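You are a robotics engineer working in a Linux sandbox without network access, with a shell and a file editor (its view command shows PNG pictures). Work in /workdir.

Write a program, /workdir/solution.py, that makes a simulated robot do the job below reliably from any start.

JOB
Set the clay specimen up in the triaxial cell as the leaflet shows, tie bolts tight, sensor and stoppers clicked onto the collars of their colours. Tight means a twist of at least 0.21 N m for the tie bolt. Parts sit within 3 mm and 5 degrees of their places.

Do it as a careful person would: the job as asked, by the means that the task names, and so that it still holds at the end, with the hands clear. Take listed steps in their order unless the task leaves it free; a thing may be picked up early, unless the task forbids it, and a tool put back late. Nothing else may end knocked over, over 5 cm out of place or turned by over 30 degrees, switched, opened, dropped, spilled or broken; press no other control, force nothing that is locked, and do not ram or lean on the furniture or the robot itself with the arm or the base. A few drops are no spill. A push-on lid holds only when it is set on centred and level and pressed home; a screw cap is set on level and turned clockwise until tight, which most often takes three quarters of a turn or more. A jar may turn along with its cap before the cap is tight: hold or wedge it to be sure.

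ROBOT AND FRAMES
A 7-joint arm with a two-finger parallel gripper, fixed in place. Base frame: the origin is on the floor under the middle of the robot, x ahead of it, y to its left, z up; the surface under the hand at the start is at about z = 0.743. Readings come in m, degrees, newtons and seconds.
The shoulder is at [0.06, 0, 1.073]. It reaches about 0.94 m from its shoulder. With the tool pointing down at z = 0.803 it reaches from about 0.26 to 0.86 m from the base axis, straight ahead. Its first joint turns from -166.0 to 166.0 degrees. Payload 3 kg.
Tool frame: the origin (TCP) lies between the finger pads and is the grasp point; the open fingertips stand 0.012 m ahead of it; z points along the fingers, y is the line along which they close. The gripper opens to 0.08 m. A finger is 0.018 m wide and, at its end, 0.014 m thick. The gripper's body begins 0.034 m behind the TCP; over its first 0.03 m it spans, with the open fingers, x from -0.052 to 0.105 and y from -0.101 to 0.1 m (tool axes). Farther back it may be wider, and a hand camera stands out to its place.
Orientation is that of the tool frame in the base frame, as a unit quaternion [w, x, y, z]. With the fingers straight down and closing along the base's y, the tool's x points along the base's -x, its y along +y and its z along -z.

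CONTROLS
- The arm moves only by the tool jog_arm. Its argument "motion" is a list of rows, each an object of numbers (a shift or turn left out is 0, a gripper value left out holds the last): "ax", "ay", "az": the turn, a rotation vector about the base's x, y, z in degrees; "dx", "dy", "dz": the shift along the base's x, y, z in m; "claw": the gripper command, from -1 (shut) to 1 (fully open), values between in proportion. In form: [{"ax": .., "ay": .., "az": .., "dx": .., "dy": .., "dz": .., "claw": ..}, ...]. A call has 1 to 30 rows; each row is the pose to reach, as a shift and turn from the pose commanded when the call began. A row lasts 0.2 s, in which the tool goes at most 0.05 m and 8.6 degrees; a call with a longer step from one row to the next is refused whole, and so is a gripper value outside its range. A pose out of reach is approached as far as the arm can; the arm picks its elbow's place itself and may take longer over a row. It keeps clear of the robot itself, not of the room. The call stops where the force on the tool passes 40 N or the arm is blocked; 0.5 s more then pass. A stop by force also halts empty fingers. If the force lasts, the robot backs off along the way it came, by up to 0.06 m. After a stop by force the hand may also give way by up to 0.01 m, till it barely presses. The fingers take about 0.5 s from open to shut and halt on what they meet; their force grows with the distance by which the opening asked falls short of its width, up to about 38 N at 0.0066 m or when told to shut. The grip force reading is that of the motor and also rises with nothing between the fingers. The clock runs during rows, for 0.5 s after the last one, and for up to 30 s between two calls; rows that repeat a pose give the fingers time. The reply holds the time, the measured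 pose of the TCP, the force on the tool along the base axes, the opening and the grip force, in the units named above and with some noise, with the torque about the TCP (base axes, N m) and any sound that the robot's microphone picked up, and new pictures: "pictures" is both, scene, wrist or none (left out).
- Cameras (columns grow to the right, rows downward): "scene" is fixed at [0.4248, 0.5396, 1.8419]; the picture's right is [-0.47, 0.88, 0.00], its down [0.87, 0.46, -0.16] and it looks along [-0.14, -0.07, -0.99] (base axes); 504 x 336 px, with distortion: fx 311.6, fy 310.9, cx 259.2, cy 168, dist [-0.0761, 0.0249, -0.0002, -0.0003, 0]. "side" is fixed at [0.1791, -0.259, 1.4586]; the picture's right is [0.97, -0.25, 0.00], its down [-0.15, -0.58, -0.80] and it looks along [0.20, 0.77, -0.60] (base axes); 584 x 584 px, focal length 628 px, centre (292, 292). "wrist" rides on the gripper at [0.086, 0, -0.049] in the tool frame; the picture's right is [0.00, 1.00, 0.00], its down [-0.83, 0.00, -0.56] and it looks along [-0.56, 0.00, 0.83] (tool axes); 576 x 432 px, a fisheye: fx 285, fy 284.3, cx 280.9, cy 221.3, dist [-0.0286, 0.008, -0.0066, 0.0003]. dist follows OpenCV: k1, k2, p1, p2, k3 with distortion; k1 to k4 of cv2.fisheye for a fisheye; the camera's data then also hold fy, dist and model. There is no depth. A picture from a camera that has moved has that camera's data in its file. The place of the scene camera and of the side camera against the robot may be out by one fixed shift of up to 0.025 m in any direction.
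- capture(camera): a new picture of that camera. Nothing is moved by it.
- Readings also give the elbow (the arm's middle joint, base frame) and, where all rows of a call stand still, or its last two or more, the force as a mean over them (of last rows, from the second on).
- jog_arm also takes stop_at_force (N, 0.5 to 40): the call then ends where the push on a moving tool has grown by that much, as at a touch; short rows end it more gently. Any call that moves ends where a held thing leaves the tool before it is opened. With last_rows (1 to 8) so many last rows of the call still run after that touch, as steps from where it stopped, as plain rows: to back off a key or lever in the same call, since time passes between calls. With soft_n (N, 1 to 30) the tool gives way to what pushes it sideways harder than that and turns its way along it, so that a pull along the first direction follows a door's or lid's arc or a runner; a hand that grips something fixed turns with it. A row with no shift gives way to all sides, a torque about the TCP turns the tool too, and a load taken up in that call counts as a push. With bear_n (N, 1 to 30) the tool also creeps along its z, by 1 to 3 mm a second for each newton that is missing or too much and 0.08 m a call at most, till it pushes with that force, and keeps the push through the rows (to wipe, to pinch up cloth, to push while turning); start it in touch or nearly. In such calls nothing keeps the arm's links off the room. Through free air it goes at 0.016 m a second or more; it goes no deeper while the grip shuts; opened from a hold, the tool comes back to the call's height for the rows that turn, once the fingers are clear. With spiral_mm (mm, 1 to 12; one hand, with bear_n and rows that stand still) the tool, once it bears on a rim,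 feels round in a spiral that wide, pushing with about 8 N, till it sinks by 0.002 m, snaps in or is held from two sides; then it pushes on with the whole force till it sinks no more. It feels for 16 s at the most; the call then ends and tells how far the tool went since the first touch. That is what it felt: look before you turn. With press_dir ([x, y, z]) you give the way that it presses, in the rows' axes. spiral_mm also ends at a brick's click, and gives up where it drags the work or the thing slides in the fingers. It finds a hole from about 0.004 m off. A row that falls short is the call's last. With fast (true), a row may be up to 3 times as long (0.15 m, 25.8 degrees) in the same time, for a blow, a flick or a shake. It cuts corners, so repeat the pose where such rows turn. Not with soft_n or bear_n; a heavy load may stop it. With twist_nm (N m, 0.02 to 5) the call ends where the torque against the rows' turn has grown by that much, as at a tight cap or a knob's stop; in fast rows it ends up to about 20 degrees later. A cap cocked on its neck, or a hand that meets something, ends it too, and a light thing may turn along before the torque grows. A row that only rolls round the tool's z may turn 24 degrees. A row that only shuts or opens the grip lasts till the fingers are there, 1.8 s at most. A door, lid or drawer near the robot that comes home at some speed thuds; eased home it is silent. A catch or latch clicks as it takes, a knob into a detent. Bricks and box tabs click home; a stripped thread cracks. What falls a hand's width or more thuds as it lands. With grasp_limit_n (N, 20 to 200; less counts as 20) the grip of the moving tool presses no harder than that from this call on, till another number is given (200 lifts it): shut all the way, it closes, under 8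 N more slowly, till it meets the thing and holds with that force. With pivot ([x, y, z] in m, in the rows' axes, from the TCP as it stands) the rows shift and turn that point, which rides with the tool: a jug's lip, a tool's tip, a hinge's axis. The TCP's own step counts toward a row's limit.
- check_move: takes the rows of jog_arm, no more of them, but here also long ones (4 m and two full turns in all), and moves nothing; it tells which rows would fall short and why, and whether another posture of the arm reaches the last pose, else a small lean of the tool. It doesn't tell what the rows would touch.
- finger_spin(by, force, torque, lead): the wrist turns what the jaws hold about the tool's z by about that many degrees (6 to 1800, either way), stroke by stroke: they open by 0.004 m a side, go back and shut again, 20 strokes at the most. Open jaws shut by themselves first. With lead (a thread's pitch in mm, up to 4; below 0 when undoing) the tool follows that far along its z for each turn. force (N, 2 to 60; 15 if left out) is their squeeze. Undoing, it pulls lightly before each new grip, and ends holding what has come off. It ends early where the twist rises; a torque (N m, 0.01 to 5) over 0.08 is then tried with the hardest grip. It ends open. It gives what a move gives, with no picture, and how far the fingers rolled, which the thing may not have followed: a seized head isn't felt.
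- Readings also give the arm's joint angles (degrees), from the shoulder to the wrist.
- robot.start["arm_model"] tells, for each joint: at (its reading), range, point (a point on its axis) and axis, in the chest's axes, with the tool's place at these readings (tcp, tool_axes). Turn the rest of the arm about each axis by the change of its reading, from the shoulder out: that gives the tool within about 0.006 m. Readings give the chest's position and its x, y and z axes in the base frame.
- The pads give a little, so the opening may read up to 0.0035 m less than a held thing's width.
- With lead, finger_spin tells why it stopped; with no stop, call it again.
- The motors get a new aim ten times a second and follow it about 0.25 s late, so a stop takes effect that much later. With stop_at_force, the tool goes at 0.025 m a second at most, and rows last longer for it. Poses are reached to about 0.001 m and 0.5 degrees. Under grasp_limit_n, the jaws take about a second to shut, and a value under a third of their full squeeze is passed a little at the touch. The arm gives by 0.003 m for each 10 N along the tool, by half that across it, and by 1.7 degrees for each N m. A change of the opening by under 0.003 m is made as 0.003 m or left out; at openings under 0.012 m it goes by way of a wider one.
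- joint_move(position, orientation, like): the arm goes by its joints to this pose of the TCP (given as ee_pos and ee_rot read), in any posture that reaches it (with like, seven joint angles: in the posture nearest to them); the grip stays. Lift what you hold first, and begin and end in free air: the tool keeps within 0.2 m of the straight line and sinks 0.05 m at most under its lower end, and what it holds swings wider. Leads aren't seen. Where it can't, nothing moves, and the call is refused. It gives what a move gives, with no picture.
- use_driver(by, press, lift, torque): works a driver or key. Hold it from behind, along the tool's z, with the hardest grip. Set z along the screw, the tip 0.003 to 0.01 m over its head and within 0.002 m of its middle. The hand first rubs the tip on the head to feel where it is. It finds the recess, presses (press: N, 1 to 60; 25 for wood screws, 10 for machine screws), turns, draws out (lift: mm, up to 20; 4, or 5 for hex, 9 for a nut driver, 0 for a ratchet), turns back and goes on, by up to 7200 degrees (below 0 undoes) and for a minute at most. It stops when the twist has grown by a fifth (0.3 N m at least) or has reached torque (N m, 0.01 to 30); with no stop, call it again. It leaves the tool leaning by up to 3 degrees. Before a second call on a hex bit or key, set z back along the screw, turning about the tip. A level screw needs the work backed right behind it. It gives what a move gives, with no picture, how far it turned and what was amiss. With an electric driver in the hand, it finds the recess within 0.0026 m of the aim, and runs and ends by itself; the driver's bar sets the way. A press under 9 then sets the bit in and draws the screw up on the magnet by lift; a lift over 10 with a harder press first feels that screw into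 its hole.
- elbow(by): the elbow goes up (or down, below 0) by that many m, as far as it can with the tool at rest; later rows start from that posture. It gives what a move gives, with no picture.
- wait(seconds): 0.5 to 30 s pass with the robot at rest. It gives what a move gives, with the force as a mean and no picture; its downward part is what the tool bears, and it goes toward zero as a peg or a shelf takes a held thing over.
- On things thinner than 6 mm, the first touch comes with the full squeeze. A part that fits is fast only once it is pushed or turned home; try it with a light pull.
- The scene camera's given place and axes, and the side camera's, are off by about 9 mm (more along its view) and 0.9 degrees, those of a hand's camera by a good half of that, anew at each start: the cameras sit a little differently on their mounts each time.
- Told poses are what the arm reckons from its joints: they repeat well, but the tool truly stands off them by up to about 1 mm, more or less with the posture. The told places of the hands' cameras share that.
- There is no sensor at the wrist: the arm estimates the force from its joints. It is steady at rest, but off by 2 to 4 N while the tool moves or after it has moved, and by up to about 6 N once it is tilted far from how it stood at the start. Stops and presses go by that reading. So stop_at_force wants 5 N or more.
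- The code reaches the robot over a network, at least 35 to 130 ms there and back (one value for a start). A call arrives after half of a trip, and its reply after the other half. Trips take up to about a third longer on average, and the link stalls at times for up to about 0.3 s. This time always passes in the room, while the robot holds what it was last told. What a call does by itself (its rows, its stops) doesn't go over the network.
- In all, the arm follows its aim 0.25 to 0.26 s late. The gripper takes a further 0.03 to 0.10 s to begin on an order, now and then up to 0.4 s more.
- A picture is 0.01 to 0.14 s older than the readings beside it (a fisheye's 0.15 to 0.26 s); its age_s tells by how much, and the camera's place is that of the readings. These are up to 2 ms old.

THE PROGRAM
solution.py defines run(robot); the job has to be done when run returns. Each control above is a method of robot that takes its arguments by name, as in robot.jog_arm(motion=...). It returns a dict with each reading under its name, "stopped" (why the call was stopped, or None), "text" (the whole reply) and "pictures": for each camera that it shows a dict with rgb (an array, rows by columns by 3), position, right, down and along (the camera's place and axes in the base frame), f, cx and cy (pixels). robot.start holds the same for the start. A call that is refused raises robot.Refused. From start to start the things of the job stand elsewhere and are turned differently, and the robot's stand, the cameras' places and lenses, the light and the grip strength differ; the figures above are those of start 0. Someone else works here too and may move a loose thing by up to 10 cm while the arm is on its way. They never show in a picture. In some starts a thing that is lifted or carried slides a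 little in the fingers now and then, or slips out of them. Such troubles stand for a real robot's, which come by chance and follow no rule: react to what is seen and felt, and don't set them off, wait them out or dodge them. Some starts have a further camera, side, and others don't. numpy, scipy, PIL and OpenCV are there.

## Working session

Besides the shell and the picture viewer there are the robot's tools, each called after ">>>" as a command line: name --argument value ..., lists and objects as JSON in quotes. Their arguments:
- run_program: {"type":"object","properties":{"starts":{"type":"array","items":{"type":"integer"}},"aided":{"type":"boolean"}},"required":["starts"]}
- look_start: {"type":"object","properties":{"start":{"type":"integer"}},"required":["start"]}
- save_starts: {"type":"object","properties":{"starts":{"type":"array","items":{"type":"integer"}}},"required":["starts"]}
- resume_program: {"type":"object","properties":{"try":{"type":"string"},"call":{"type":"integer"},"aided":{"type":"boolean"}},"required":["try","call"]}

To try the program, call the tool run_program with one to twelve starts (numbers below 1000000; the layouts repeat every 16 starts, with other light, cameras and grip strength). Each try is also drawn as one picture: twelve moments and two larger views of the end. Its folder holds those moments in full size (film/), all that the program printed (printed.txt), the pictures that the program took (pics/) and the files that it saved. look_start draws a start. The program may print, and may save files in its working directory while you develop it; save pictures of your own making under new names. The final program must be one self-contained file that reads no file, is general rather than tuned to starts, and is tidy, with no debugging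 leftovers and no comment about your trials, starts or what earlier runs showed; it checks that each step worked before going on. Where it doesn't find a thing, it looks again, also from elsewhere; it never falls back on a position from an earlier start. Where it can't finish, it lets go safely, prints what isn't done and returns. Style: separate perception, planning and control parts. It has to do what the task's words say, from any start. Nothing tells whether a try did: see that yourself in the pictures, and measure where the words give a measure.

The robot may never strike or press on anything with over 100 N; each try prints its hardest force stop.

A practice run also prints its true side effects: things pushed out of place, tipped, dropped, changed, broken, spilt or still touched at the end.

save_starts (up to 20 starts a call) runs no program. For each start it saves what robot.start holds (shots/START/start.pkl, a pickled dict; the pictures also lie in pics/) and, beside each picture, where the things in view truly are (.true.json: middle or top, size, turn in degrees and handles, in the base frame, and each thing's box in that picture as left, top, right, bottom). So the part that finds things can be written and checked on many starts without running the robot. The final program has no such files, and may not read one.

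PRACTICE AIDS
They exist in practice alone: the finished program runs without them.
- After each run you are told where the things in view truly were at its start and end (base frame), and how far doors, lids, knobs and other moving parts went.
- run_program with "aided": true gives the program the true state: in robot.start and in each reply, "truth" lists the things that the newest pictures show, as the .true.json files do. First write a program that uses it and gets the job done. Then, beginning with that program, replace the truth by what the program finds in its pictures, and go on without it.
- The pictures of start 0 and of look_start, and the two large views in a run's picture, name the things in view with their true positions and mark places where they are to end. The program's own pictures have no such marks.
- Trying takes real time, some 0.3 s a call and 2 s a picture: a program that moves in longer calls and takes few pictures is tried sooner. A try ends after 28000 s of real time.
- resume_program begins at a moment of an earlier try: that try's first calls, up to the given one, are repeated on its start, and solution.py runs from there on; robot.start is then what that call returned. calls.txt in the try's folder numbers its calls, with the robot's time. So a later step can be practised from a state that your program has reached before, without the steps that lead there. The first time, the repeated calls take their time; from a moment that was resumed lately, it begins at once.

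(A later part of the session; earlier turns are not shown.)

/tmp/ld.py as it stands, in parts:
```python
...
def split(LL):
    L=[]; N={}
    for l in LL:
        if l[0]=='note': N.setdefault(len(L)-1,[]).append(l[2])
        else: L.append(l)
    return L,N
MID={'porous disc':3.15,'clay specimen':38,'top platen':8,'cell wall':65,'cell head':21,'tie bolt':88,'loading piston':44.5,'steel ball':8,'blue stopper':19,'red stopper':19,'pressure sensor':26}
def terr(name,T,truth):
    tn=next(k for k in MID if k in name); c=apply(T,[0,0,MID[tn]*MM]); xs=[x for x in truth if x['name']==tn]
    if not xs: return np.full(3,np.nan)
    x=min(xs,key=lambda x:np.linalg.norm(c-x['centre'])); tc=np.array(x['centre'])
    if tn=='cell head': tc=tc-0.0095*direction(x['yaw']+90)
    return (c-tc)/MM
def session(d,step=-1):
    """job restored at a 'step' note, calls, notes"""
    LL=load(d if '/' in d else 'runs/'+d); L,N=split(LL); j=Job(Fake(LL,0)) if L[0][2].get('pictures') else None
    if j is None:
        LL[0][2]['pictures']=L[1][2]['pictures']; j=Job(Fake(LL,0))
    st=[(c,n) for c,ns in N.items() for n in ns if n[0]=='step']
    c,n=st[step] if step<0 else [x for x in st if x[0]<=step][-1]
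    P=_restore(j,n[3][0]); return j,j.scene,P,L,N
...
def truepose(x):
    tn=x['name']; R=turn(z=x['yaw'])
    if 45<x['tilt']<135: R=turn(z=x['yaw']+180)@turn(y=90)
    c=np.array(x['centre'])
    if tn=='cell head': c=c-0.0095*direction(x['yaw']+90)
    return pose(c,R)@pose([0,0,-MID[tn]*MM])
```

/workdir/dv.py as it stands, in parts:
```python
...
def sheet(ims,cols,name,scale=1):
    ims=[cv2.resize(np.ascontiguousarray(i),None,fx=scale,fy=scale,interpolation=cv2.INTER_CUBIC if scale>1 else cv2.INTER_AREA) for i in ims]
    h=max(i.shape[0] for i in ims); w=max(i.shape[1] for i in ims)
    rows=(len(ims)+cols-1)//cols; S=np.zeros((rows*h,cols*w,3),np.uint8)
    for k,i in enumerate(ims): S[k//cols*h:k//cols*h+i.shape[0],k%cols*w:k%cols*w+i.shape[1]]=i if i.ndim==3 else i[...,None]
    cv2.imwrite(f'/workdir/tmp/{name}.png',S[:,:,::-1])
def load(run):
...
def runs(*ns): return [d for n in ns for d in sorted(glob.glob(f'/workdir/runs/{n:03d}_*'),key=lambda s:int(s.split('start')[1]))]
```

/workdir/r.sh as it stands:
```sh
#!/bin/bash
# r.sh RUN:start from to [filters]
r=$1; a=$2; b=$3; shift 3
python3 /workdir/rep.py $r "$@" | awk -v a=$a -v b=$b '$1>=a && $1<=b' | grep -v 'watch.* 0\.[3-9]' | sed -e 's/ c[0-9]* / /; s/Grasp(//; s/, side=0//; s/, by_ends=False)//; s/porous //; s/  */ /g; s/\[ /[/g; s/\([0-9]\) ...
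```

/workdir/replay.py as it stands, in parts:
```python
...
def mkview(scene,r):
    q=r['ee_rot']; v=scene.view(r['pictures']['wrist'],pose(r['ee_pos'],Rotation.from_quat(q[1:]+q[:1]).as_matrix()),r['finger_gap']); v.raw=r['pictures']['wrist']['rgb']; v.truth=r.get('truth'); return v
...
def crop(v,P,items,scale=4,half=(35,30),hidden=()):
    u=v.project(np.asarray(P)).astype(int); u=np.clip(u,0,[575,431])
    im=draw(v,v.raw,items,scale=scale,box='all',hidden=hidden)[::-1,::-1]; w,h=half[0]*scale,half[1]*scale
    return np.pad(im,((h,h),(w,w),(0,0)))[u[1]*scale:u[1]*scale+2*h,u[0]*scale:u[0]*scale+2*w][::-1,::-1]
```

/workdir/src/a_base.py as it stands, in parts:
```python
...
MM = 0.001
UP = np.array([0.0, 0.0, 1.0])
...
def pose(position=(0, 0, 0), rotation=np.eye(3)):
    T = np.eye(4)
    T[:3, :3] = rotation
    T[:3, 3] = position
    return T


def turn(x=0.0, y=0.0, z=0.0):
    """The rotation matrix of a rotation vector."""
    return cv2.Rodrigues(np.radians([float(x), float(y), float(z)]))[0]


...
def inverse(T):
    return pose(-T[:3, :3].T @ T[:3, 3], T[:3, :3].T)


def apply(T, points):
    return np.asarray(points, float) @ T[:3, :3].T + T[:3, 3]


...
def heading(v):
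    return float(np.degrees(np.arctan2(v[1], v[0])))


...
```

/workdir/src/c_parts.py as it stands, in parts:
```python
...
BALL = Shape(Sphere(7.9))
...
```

```bash
cd /workdir && cat replay.py dv.py && cat > /tmp/b1.py <<'E'
exec(open('/tmp/ld.py').read())
j,S,P,L,N=session('020_start1',453)
ims=[]
for c in (454,457,459,463,467,471):
    v=mkview(S,L[c][2]); x=[x for x in v.truth if x['name']=='steel ball'][0]
    T=truepose(x)
    est=[n[2] for n in N.get(c,[]) if n[0] in('confirm','in hand')]
    print(c,x['centre'],(np.array(x['centre'])[2]-S.bench)/MM, P['steel ball'].pose[:3,3])
    ims.append(crop(v,[(BALL,T)]+[(BALL,e) for e in est],np.array(x['centre']),45))
sheet(ims,'tmp/a.png',3)
E
python3 /tmp/b1.py
```

```text
# exec this; replay(dir, upto) -> job ; VIEWS = [(call, view)], NOTES
import sys; sys.path.insert(0,'/workdir')
from dv import *
import time,traceback
exec(compile(''.join(open(f).read() for f in sorted(glob.glob('/workdir/src/*.py'))),'/workdir/solution.py','exec'))
np.set_printoptions(suppress=True,linewidth=200,precision=3)
class End(BaseException): pass
class Fake:
    class Refused(Exception): pass
    def __init__(s,L,upto): s.L=[l for l in L if l[0]!='note']; s.start=s.L[0][2]; s.n=0; s.upto=upto
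    def __getattr__(s,name):
        def call(**kw):
            if s.n+1>=len(s.L) or s.n>=s.upto: raise End
            if s.L[s.n+1][0]!=name or ('pictures' in kw)!=('pictures' in s.L[s.n+1][1]): print('diverged at',s.n+1); raise End
            s.n+=1; r=s.L[s.n][2]
            if isinstance(r,str): raise s.Refused(r)
            return r
        return call
NOTES=[]; VIEWS=[]
def note(*a): NOTES.append(a)
def mkview(scene,r):
    q=r['ee_rot']; v=scene.view(r['pictures']['wrist'],pose(r['ee_pos'],Rotation.from_quat(q[1:]+q[:1]).as_matrix()),r['finger_gap']); v.raw=r['pictures']['wrist']['rgb']; v.truth=r.get('truth'); return v
def replay(d,upto=10**9):
    f=Fake(load(d),upto); job=Job(f); look=job.look; VIEWS.clear(); NOTES.clear()
    def l():
        v=look(); v.raw=job.arm.reply['pictures']['wrist']['rgb']; v.call=f.n; VIEWS.append(v); return v
    job.look=l
    try: job.do()
    except End: pass
    except Exception: traceback.print_exc()
    return job
def crop(v,P,items,scale=4,half=(35,30),hidden=()):
    u=v.project(np.asarray(P)).astype(int); u=np.clip(u,0,[575,431])
    im=draw(v,v.raw,items,scale=scale,box='all',hidden=hidden)[::-1,::-1]; w,h=half[0]*scale,half[1]*scale
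    return np.pad(im,((h,h),(w,w),(0,0)))[u[1]*scale:u[1]*scale+2*h,u[0]*scale:u[0]*scale+2*w][::-1,::-1]
import pickle,cv2,numpy as np,glob,json
from geo import *
def sheet(ims,cols,name,scale=1):
    ims=[cv2.resize(np.ascontiguousarray(i),None,fx=scale,fy=scale,interpolation=cv2.INTER_CUBIC if scale>1 else cv2.INTER_AREA) for i in ims]
    h=max(i.shape[0] for i in ims); w=max(i.shape[1] for i in ims)
    rows=(len(ims)+cols-1)//cols; S=np.zeros((rows*h,cols*w,3),np.uint8)
    for k,i in enumerate(ims): S[k//cols*h:k//cols*h+i.shape[0],k%cols*w:k%cols*w+i.shape[1]]=i if i.ndim==3 else i[...,None]
    cv2.imwrite(f'/workdir/tmp/{name}.png',S[:,:,::-1])
def load(run):
    if isinstance(run,int): run=glob.glob(f'/workdir/runs/{run:03d}_*')[0]
    L=[]
    with open(run+'/log.pkl','rb') as f:
        while True:
            try: n,kw,r=pickle.load(f)
            except EOFError: break
            if isinstance(r,dict) and r.get('pictures'):
                for p in r['pictures'].values(): p['rgb']=cv2.imdecode(p['rgb'],1)
            L.append((n,kw,r))
    return L
def draw(view,rgb,items,scale=3,pad=14,box=None,gain=1.0,hidden=()):
    im=cv2.resize(np.clip(rgb*gain,0,255).astype(np.uint8),None,fx=scale,fy=scale,interpolation=cv2.INTER_CUBIC); allp=[]
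    for k,(shape,T) in enumerate(items):
        Ti=np.linalg.inv(T); P,_=shape.outline(Ti[:3,:3]@view.eye+Ti[:3,3],2.5*view.pixel_size(T[:3,3])); P=P@T[:3,:3].T+T[:3,3]
        allp.append(view.project(P)); uv=view.project(P[view.shows(P,hidden)])
        for u in (uv+0.5)*scale-0.5: cv2.circle(im,(int(round(u[0])),int(round(u[1]))),0 if scale<3 else 1,[(0,255,0),(255,0,255),(255,255,0),(0,255,255)][k%4],-1)
    if box=='all': return im[::-1,::-1]
    a=np.vstack(allp); lo=np.maximum(a.min(0)-pad,0)*scale; hi=np.maximum((a.max(0)+pad)*scale,lo+5)
    im=im[int(lo[1]):int(hi[1]),int(lo[0]):int(hi[0])][::-1,::-1]
    return im if im.size else np.zeros((5,5,3),np.uint8)
def truths(L):
    d={}
    for n,k,r in L:
        if isinstance(r,dict):
            t=r.get('truth') or []
            for x in (t['things'] if isinstance(t,dict) else t):
                if not any(np.linalg.norm(np.array(y['centre'])-x['centre'])<0.01 for y in d.setdefault(x['name'],[])): d[x['name']].append(x)
    return d
def runs(*ns): return [d for n in ns for d in sorted(glob.glob(f'/workdir/runs/{n:03d}_*'),key=lambda s:int(s.split('start')[1]))]
454 [0.719, -0.359, 0.764] 31.969462265024617 [ 0.718 -0.359  0.757]Traceback (most recent call last):
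  File "/tmp/b1.py", line 9, in <module>
    ims.append(crop(v,[(BALL,T)]+[(BALL,e) for e in est],np.array(x['centre']),45))
               ~~~~^^^^^^^^^^^^^^^^^^^^^^^^^^^^^^^^^^^^^^^^^^^^^^^^^^^^^^^^^^^^^^^
  File "<string>", line 33, in crop
ValueError: setting an array element with a sequence. The requested array has an inhomogeneous shape after 2 dimensions. The detected shape was (1, 2) + inhomogeneous part.
```

```bash
cd /workdir && cat > /tmp/b1.py <<'E'
exec(open('/tmp/ld.py').read())
j,S,P,L,N=session('020_start1',453)
ims=[]
for c in (454,457,459,463,467,471):
    v=mkview(S,L[c][2]); x=[x for x in v.truth if x['name']=='steel ball'][0]
    T=truepose(x)
    est=[n[2] for n in N.get(c,[]) if n[0] in('confirm','in hand')]
    print(c,x,(np.array(x['centre'])[2]-S.bench)/MM, P['steel ball'].pose[:3,3])
    ims.append(crop(v,x['centre'],[(BALL,T)]+[(BALL,e) for e in est],4,(45,45)))
sheet(ims,3,'a')
E
python3 /tmp/b1.py
```

```text
454 {'name': 'steel ball', 'centre': [0.719, -0.359, 0.764], 'size': [0.016, 0.016, 0.016], 'yaw': -11.0, 'tilt': 0, 'foot_top_z': [0.756, 0.772]} 31.969462265024617 [ 0.718 -0.359  0.757]
457 {'name': 'steel ball', 'centre': [0.719, -0.359, 0.764], 'size': [0.016, 0.016, 0.016], 'yaw': -11.0, 'tilt': 0, 'foot_top_z': [0.756, 0.772]} 31.969462265024617 [ 0.718 -0.359  0.757]
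459 {'name': 'steel ball', 'centre': [0.719, -0.359, 0.764], 'size': [0.016, 0.016, 0.016], 'yaw': -11.0, 'tilt': 0, 'foot_top_z': [0.756, 0.772]} 31.969462265024617 [ 0.718 -0.359  0.757]
463 {'name': 'steel ball', 'centre': [0.719, -0.359, 0.78], 'size': [0.016, 0.016, 0.016], 'yaw': -11.0, 'tilt': 0, 'foot_top_z': [0.772, 0.788]} 47.96946226502463 [ 0.718 -0.359  0.757]
467 {'name': 'steel ball', 'centre': [0.733, 0.023, 1.007], 'size': [0.016, 0.016, 0.016], 'yaw': 172.0, 'tilt': 0, 'foot_top_z': [0.999, 1.015]} 274.9694622650245 [ 0.718 -0.359  0.757]
471 {'name': 'steel ball', 'centre': [0.731, 0.024, 0.984], 'size': [0.016, 0.016, 0.016], 'yaw': 172.0, 'tilt': 0, 'foot_top_z': [0.976, 0.992]} 251.9694622650246 [ 0.718 -0.359  0.757]
```

View /workdir/tmp/a.png

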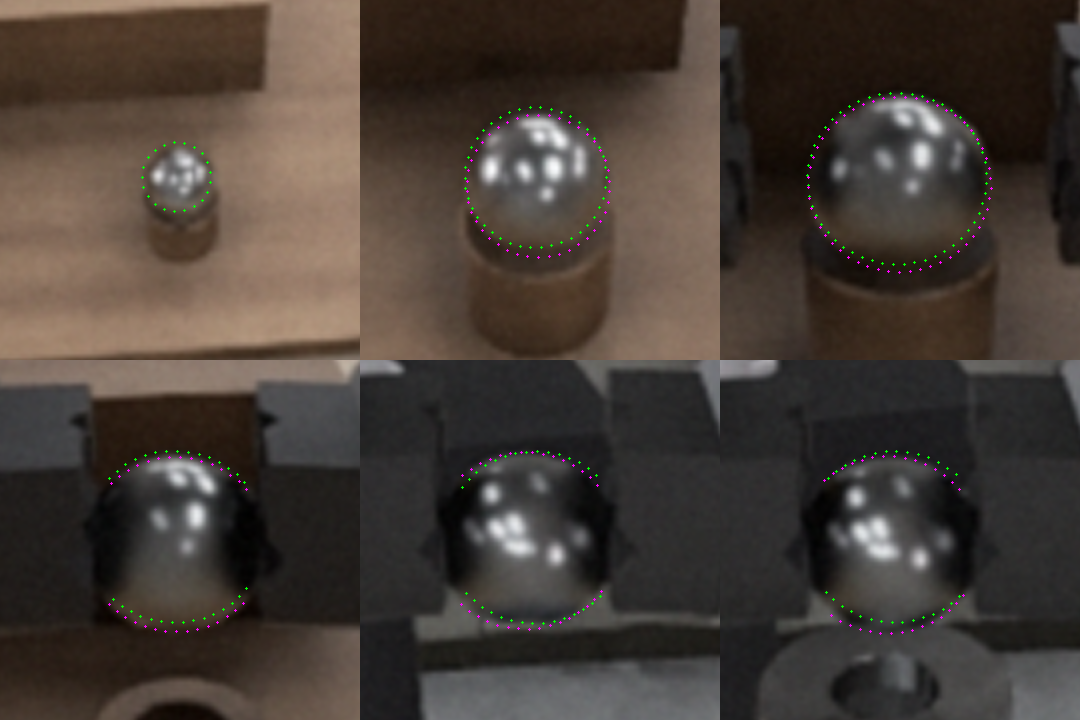

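```bash
cd /workdir && cat > inh.py <<'E'
# in-hand error (tool frame, at the part's foot & middle) at the first 'down' of each setting
exec(open('/tmp/ld.py').read())
import collections
R=collections.defaultdict(list)
for a in sys.argv[1].split(','):
  for d in runs(int(a)):
    L,N=split(load(d)); last=None; seq=None
    for c in sorted(N):
        for n in N[c]:
            if n[0]=='set': seq=[]
            if n[0]=='park': seq=None
            if n[0]=='in hand': last=(c,n)
            if n[0]=='down' and seq is not None:
                if not seq:
                    cc,m=last; r=L[cc][2]
                    if not r.get('truth'): continue
                    q=r['ee_rot']; Rt=Rotation.from_quat(q[1:]+q[:1]).as_matrix()
                    h=heading(np.cross(Rt[:,1],UP)); e=turn(z=-h)@terr(m[1],m[2],r['truth'])
                    R[next(k for k in MID if k in m[1])].append((d.split('start')[1],e,seq))
                seq.append(n[3][0][2])
for k,v in R.items():
    print(k,' | '.join('%s: %.1f %.1f %.1f n%d z%.1f'%(s,*e,len(q),q[-1]) for s,e,q in v))
E
ls runs | tail -22; python3 inh.py 20
```

```text
017_start0
017_start1
017_start10
017_start11
017_start2
017_start3
017_start4
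017_start5
017_start6
017_start7
017_start8
017_start9
018_start1
018_start2
018_start6
019_start1
019_start2
019_start6
020_start1
020_start2
020_start6
020_start9
porous disc 1: -0.8 -0.1 -0.4 n1 z1.1 | 1: -0.4 0.4 0.1 n1 z0.6 | 2: -0.1 0.3 0.2 n1 z0.6 | 2: -0.7 0.1 -0.0 n1 z0.8 | 6: 0.3 0.7 1.4 n1 z1.0 | 6: -0.7 -1.0 1.4 n1 z0.6 | 9: -0.2 -0.4 -0.1 n1 z0.6 | 9: -0.3 1.2 0.4 n1 z1.1
clay specimen 1: -0.0 -0.1 -0.6 n1 z0.5 | 2: 0.7 -0.1 0.1 n1 z0.8 | 6: 0.3 1.0 0.4 n1 z-0.4 | 9: 0.0 0.5 0.6 n1 z0.7
top platen 1: -0.7 -0.4 -0.0 n1 z0.8 | 2: 0.2 -0.8 -0.2 n1 z0.7 | 6: -0.1 0.6 0.6 n1 z1.0 | 9: -0.7 -0.7 0.8 n1 z1.1
cell wall 1: -0.2 -0.4 -0.3 n1 z-0.1 | 2: 0.0 0.2 -0.3 n1 z0.4 | 9: 1.2 -0.1 -0.2 n1 z0.5
cell head 1: 0.5 -0.1 -0.9 n1 z0.8 | 2: 0.5 -0.2 -0.1 n1 z0.9 | 9: 0.3 -0.9 0.3 n1 z1.1
tie bolt 1: 0.5 0.6 0.2 n1 z0.4 | 1: 0.1 0.1 -0.5 n1 z-0.2 | 1: 0.7 -0.3 -0.6 n1 z0.0 | 9: -0.5 -0.3 0.8 n1 z0.7 | 9: 0.4 0.1 0.7 n1 z0.4 | 9: -0.1 -0.5 0.6 n1 z-0.1
loading piston 1: -0.4 -0.1 0.1 n1 z44.8
steel ball 1: -3.1 0.6 0.9 n14 z1.4
blue stopper 1: 3.3 0.0 0.1 n14 z1.7
pressure sensor 1: -0.0 -0.5 -0.1 n1 z1.3
red stopper 1: 0.0 0.3 -0.3 n1 z1.3
```

```bash
cd /workdir && cat > /tmp/b2.py <<'E'
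exec(open('/tmp/ld.py').read())
j,S,P,L,N=session('020_start1',521)
ims=[]
for c,nm in ((535,'blue stopper'),(542,'blue stopper'),(546,'blue stopper'),(620,'pressure sensor'),(629,'pressure sensor'),(689,'red stopper')):
    v=mkview(S,L[c][2]); x=[x for x in v.truth if x['name']==nm][0]
    n=[n for n in N.get(c,[]) if n[0] in('in hand',)][0]
    print(c,x)
    ims.append(crop(v,x['centre'],[(P[nm].shape,n[3][1]),(P[nm].shape,n[2])],3,(60,90)))
sheet(ims,3,'a')
E
python3 /tmp/b2.py
```

```text
535 {'name': 'blue stopper', 'centre': [0.54, -0.006, 0.758], 'size': [0.022, 0.022, 0.038], 'yaw': 148.0, 'tilt': 90, 'foot_top_z': [0.746, 0.769]}
542 {'name': 'blue stopper', 'centre': [0.639, 0.086, 0.825], 'size': [0.022, 0.022, 0.038], 'yaw': 143.0, 'tilt': 1, 'foot_top_z': [0.806, 0.845]}
546 {'name': 'blue stopper', 'centre': [0.637, 0.088, 0.801], 'size': [0.022, 0.022, 0.038], 'yaw': 143.0, 'tilt': 1, 'foot_top_z': [0.782, 0.821]}
620 {'name': 'pressure sensor', 'centre': [0.496, -0.266, 0.758], 'size': [0.022, 0.022, 0.052], 'yaw': -23.0, 'tilt': 90, 'foot_top_z': [0.747, 0.769]}
629 {'name': 'pressure sensor', 'centre': [0.633, 0.036, 0.809], 'size': [0.022, 0.022, 0.052], 'yaw': -158.0, 'tilt': 2, 'foot_top_z': [0.783, 0.836]}
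689 {'name': 'red stopper', 'centre': [0.626, -0.014, 0.802], 'size': [0.022, 0.022, 0.038], 'yaw': -125.0, 'tilt': 0, 'foot_top_z': [0.783, 0.821]}
```

View /workdir/tmp/a.png

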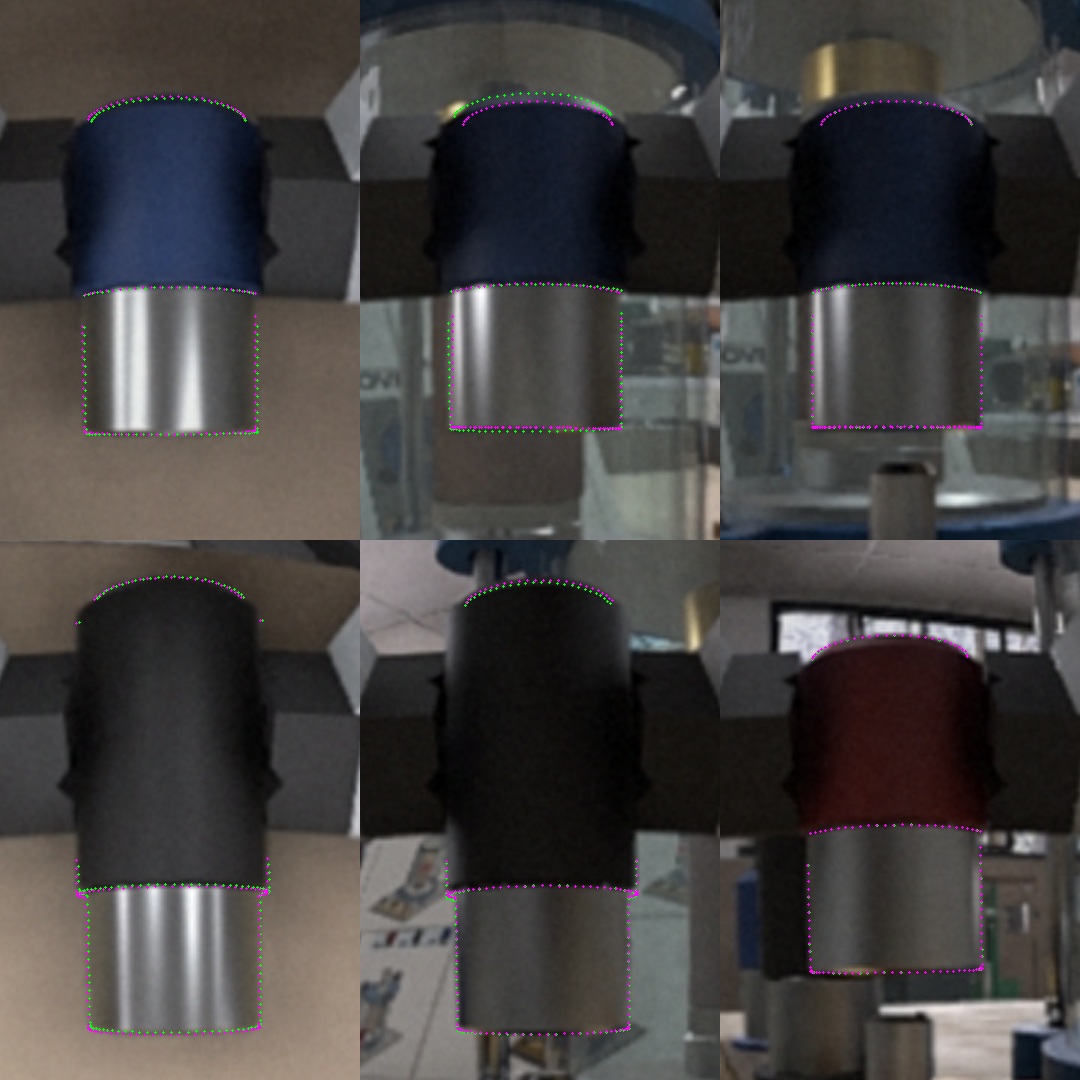

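```bash
cd /workdir && cat > slides.py <<'E'
# true in-hand changes between successive looks
exec(open('/tmp/ld.py').read())
for a in sys.argv[1].split(','):
  for d in runs(int(a)):
    L,N=split(load(d)); prev=None
    for c in sorted(N):
        for n in N[c]:
            if n[0] in('confirm','in hand'):
                r=L[c][2]
                if not r.get('truth'): continue
                q=r['ee_rot']; Tt=pose(r['ee_pos'],Rotation.from_quat(q[1:]+q[:1]).as_matrix())
                tn=next(k for k in MID if k in n[1]); xs=[x for x in r['truth'] if x['name']==tn]
                if not xs: continue
                x=min(xs,key=lambda x:np.linalg.norm(Tt[:3,3]-x['centre'])); p=apply(inverse(Tt),x['centre'])/MM
                if n[0]=='in hand' and prev is not None and prev[0]==n[1] and np.linalg.norm(p-prev[1])>float(sys.argv[2] if len(sys.argv)>2 else 2.2):
                    print(d[-11:],prev[2],c,n[1],prev[3],'moved',(p-prev[1]).round(1),'g',(-Tt[2,:3]).round(1),'tilt',x['tilt'],'err',terr(n[1],n[2],r['truth']).round(1))
                prev=(n[1],p,c,n[0])
E
python3 slides.py 18,19,20
```

```text
/019_start6 277 281 tie bolt 1 in hand moved [1.2 2.1 0.1] g [ 0. -0.  1.] tilt 2 err [-0.3  1.3  0.8]
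/020_start6 141 145 upper porous disc in hand moved [-1.6  1.7  0. ] g [0.2 0.  1. ] tilt 0 err [ 1.1 -0.   1.1]
/020_start6 197 203 cell wall in hand moved [-2.   2.4  0. ] g [0.3 0.  0.9] tilt 0 err [-5.4  4.6 -2.3]
/020_start6 216 218 cell wall in hand moved [1.4 2.6 0.2] g [-0.1  0.   1. ] tilt 22 err [  6.5   6.  -16.6]
/020_start6 221 224 cell wall in hand moved [-1.9 -1.2 -0. ] g [-0.3 -0.   1. ] tilt 34 err [  0.9  -3.7 -18. ]
/020_start6 231 233 cell wall in hand moved [-5.3  0.1  2. ] g [-0.1 -0.   1. ] tilt 20 err [ -2.3  -3.9 -15. ]
/020_start6 237 239 cell wall in hand moved [-4.  -0.   3.7] g [-0.1 -0.   1. ] tilt 16 err [ -4.4  -4.7 -17.7]
/020_start6 239 241 cell wall in hand moved [2.5 0.7 0.4] g [-0.1  0.   1. ] tilt 17 err [  8.5   4.3 -11.7]
/020_start6 246 248 cell wall in hand moved [-0.9  0.8  3.9] g [-0.1 -0.   1. ] tilt 14 err [ 18.3  26.3 -15.1]
/020_start6 256 258 cell wall in hand moved [1.9 1.5 1.1] g [-0.1  0.   1. ] tilt 12 err [ 6.   2.4 -1.1]
/020_start6 260 263 cell wall in hand moved [-2.4 -0.8 -0.5] g [-0.3  0.   1. ] tilt 24 err [ 3.3 -2.8  1.1]
/020_start6 268 270 cell wall in hand moved [-6.8  0.1  2.6] g [-0.3  0.   1. ] tilt 16 err [ 6.  -3.  -9.2]
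/020_start6 278 280 cell wall in hand moved [1.5 1.3 1. ] g [-0.1 -0.   1. ] tilt 6 err [4.1 0.7 0.8]
/020_start6 293 295 cell wall in hand moved [1.7 1.7 1.3] g [-0.1 -0.   1. ] tilt 4 err [4.6 1.6 0.6]
/020_start6 304 306 cell wall in hand moved [-1.6  0.3  4.2] g [-0.3 -0.   1. ] tilt 14 err [ 2.6 -3.3  1.3]
/020_start6 314 316 cell wall in hand moved [-3.3  3.6  6.6] g [-0.3 -0.   1. ] tilt 11 err [-4.4 -3.9 -4.6]
/020_start6 316 318 cell wall in hand moved [ 0.9 13.5  8.8] g [-0.1 -0.   1. ] tilt 14 err [18.1 -6.3  4.8]
/020_start6 323 325 cell wall in hand moved [-2.9  7.1  3. ] g [-0.1 -0.   1. ] tilt 20 err [33.4 45.7 17.3]
/020_start9 271 275 tie bolt 1 confirm moved [-1.   0.2  1.9] g [ 0.2 -0.   1. ] tilt 1 err [-1.2 -2.2  0.9]
```

```bash
cd /workdir && cat > /tmp/b3.py <<'E'
import glob,json,numpy as np,collections
R=collections.defaultdict(list)
for d in glob.glob('shots/*'):
    th={}
    for f in glob.glob(d+'/pics/*.true.json'):
        t=json.load(open(f)); t=t['things'] if isinstance(t,dict) else t
        for x in t: th.setdefault(x['name'],{})[tuple(x['centre']) if 'centre' in x else 0]=x
    if 'parts holder' not in th: continue
    h=list(th['parts holder'].values())[0]
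    bench=np.mean([x['foot_top_z'][0] for n in('parts holder','cell base','cell wall','clay specimen','top platen') for x in th.get(n,{}).values()]+[h['centre'][2]-.0225]*3)
    a=np.radians(h['yaw']); Rz=np.array([[np.cos(a),np.sin(a)],[-np.sin(a),np.cos(a)]])
    for n in('steel ball','porous disc','tie bolt','loading piston'):
        for x in th.get(n,{}).values():
            c=np.array(x['centre']); R[n].append(np.r_[Rz@(c[:2]-h['centre'][:2]),c[2]-bench,np.array(x['foot_top_z'])-bench]*1000)
for n,v in R.items(): print(n,len(v),np.mean(v,0).round(2),np.std(v,0).round(2))
print(np.round(R['loading piston'])[:,2:].T)
E
python3 /tmp/b3.py
```

```text
steel ball 6 [ 59.96 -27.75  32.5   24.5   40.5 ] [0.27 0.41 0.3  0.3  0.3 ]
porous disc 12 [-47.57 -28.12  25.34  22.    28.5 ] [37.4   0.26  0.37  0.2   0.3 ]
tie bolt 18 [6.000e-02 3.713e+01 9.834e+01 1.000e+01 1.865e+02] [48.85  0.52  0.37  0.2   0.3 ]
loading piston 6 [-129.11  -40.35   44.5     0.     89.  ] [191.13 159.5    0.3    0.2    0.2 ]
[[44. 45. 44. 45. 45. 44.]
 [ 0. -0.  0. -0. -0.  0.]
 [89. 89. 89. 89. 89. 89.]]
```

```bash
cd /workdir && ./r.sh 20:2 230 900 likeliest search setback | head -40
```

```text
249 STOP jog_arm stopped in row 7: the held thing left the tool; the commanded pose is now the measured one
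249 t465 setback set the tie bolt 1 in the tie bolt 1 slipped out of the fingers
257 t478 likeliest tie bolt 1 err [-86.8 186.6 -88.5] tilt 86.4/3 0.296 0.262 moved [37.8 38.8 -0 ] 12.5
257 t478 search tie bolt 1 err [-86.8 186.6 -88.5] tilt 86.4/3 0.296
275 t514 likeliest tie bolt 1 err [-99 190.7 -88.5] tilt 86.4/3 0.417 0.36 moved [-6.6 -366.9 -0 ] 97.7
281 t556 likeliest tie bolt 1 err [-123.9 172.4 -78 ] tilt 86.4/3 0.161 0.15 moved [155 -96.7 -0 ] 73.9
281 t556 search tie bolt 1 err [-123.9 172.4 -78 ] tilt 86.4/3 0.161
281 t556 likeliest tie bolt 1 err [-108.5 188.6 -88.5] tilt 86.4/3 0.355 0.199 moved [577.7 -359.6 3.4] 86.4
287 t598 likeliest tie bolt 1 err [-101.5 185.2 -78 ] tilt 86.4/3 0.206 0.0968 moved [160.3 81.3 3.4] 86.4
287 t598 search tie bolt 1 err [-101.5 185.2 -78 ] tilt 86.4/3 0.206
287 t598 setback set the tie bolt 1 in the tie bolt 1 was not found
293 t616 likeliest tie bolt 1 err [-193.4 222.8 -78 ] tilt 86.4/3 0.234 0.143 moved [-38 -109.7 13.9] 86.4
293 t616 search tie bolt 1 err [-193.4 222.8 -78 ] tilt 86.4/3 0.234
311 t666 likeliest tie bolt 1 err [12 1.1 -9.3] tilt 0.0/3 0.612 0.376 moved [-2.4 8.9 0 ] 0.0
317 t681 likeliest tie bolt 1 err [19.9 -9.8 -9.3] tilt 0.0/3 0.115 0 None
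317 t681 search tie bolt 1 err [19.9 -9.8 -9.3] tilt 0.0/3 0.115
317 t681 likeliest tie bolt 1 err [-192.3 222.5 -78 ] tilt 86.4/3 0.445 0.373 moved [-91.9 -342.9 10.5] 97.7
323 t724 likeliest tie bolt 1 err [-291.1 203.8 -9.3] tilt 0.0/3 0.061 0.0604 moved [-172 -39.4 -3.4] 86.4
323 t724 search tie bolt 1 err [-291.1 203.8 -9.3] tilt 0.0/3 0.061
323 t724 setback set the tie bolt 1 in the tie bolt 1 was not found
329 t740 likeliest tie bolt 1 err [-256.2 166.1 -88.5] tilt 86.4/3 0.239 0.198 moved [-21.3 60.9 -10.5] 89.5
329 t740 search tie bolt 1 err [-256.2 166.1 -88.5] tilt 86.4/3 0.239
347 t786 likeliest tie bolt 1 err [6.3 -1.5 1.2] tilt 0.0/3 0.799 0.399 moved [-19 11 10.5] 0.0
355 t803 likeliest tie bolt 1 err [23.2 -4.5 -9.3] tilt 0.0/3 0.116 0 None
355 t803 search tie bolt 1 err [23.2 -4.5 -9.3] tilt 0.0/3 0.116
355 t803 likeliest tie bolt 1 err [-109.8 188.2 -88.5] tilt 86.4/3 0.341 0.336 moved [97.9 -96 -0 ] 91.3
361 t845 likeliest tie bolt 1 err [-142 202.1 -78 ] tilt 86.4/3 0.151 0.13 moved [29.8 -89.7 -0 ] 38.8
361 t845 search tie bolt 1 err [-142 202.1 -78 ] tilt 86.4/3 0.151
361 t845 setback set the tie bolt 1 in the tie bolt 1 was not found
367 t861 likeliest tie bolt 1 err [-141.6 157.9 -78 ] tilt 86.4/3 0.217 0.215 moved [27.9 -31.4 -0 ] 18.0
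367 t861 search tie bolt 1 err [-141.6 157.9 -78 ] tilt 86.4/3 0.217
386 t912 likeliest tie bolt 1 err [22.9 -3.9 -9.3] tilt 0.0/3 0.379 0.0616 moved [155.5 -174.2 -10.5] 0.0
393 t927 likeliest tie bolt 1 err [19.9 -4.2 -9.3] tilt 0.0/3 0.072 0 None
393 t927 search tie bolt 1 err [19.9 -4.2 -9.3] tilt 0.0/3 0.072
393 t927 likeliest tie bolt 1 err [-107.6 188 -88.5] tilt 86.4/3 0.383 0.358 moved [33.4 30.1 -10.5] 46.9
399 t970 likeliest tie bolt 1 err [-161 266.7 -78 ] tilt 86.4/3 0.112 0.0929 moved [71.8 63.9 -0 ] 18.5
399 t970 search tie bolt 1 err [-161 266.7 -78 ] tilt 86.4/3 0.112
399 t970 setback set the tie bolt 1 in the tie bolt 1 was not found
405 t985 likeliest tie bolt 1 err [-229.3 293.6 -88.5] tilt 86.4/3 0.261 0.123 moved [-351.8 31.5 -0 ] 114.2
405 t985 search tie bolt 1 err [-229.3 293.6 -88.5] tilt 86.4/3 0.261
```

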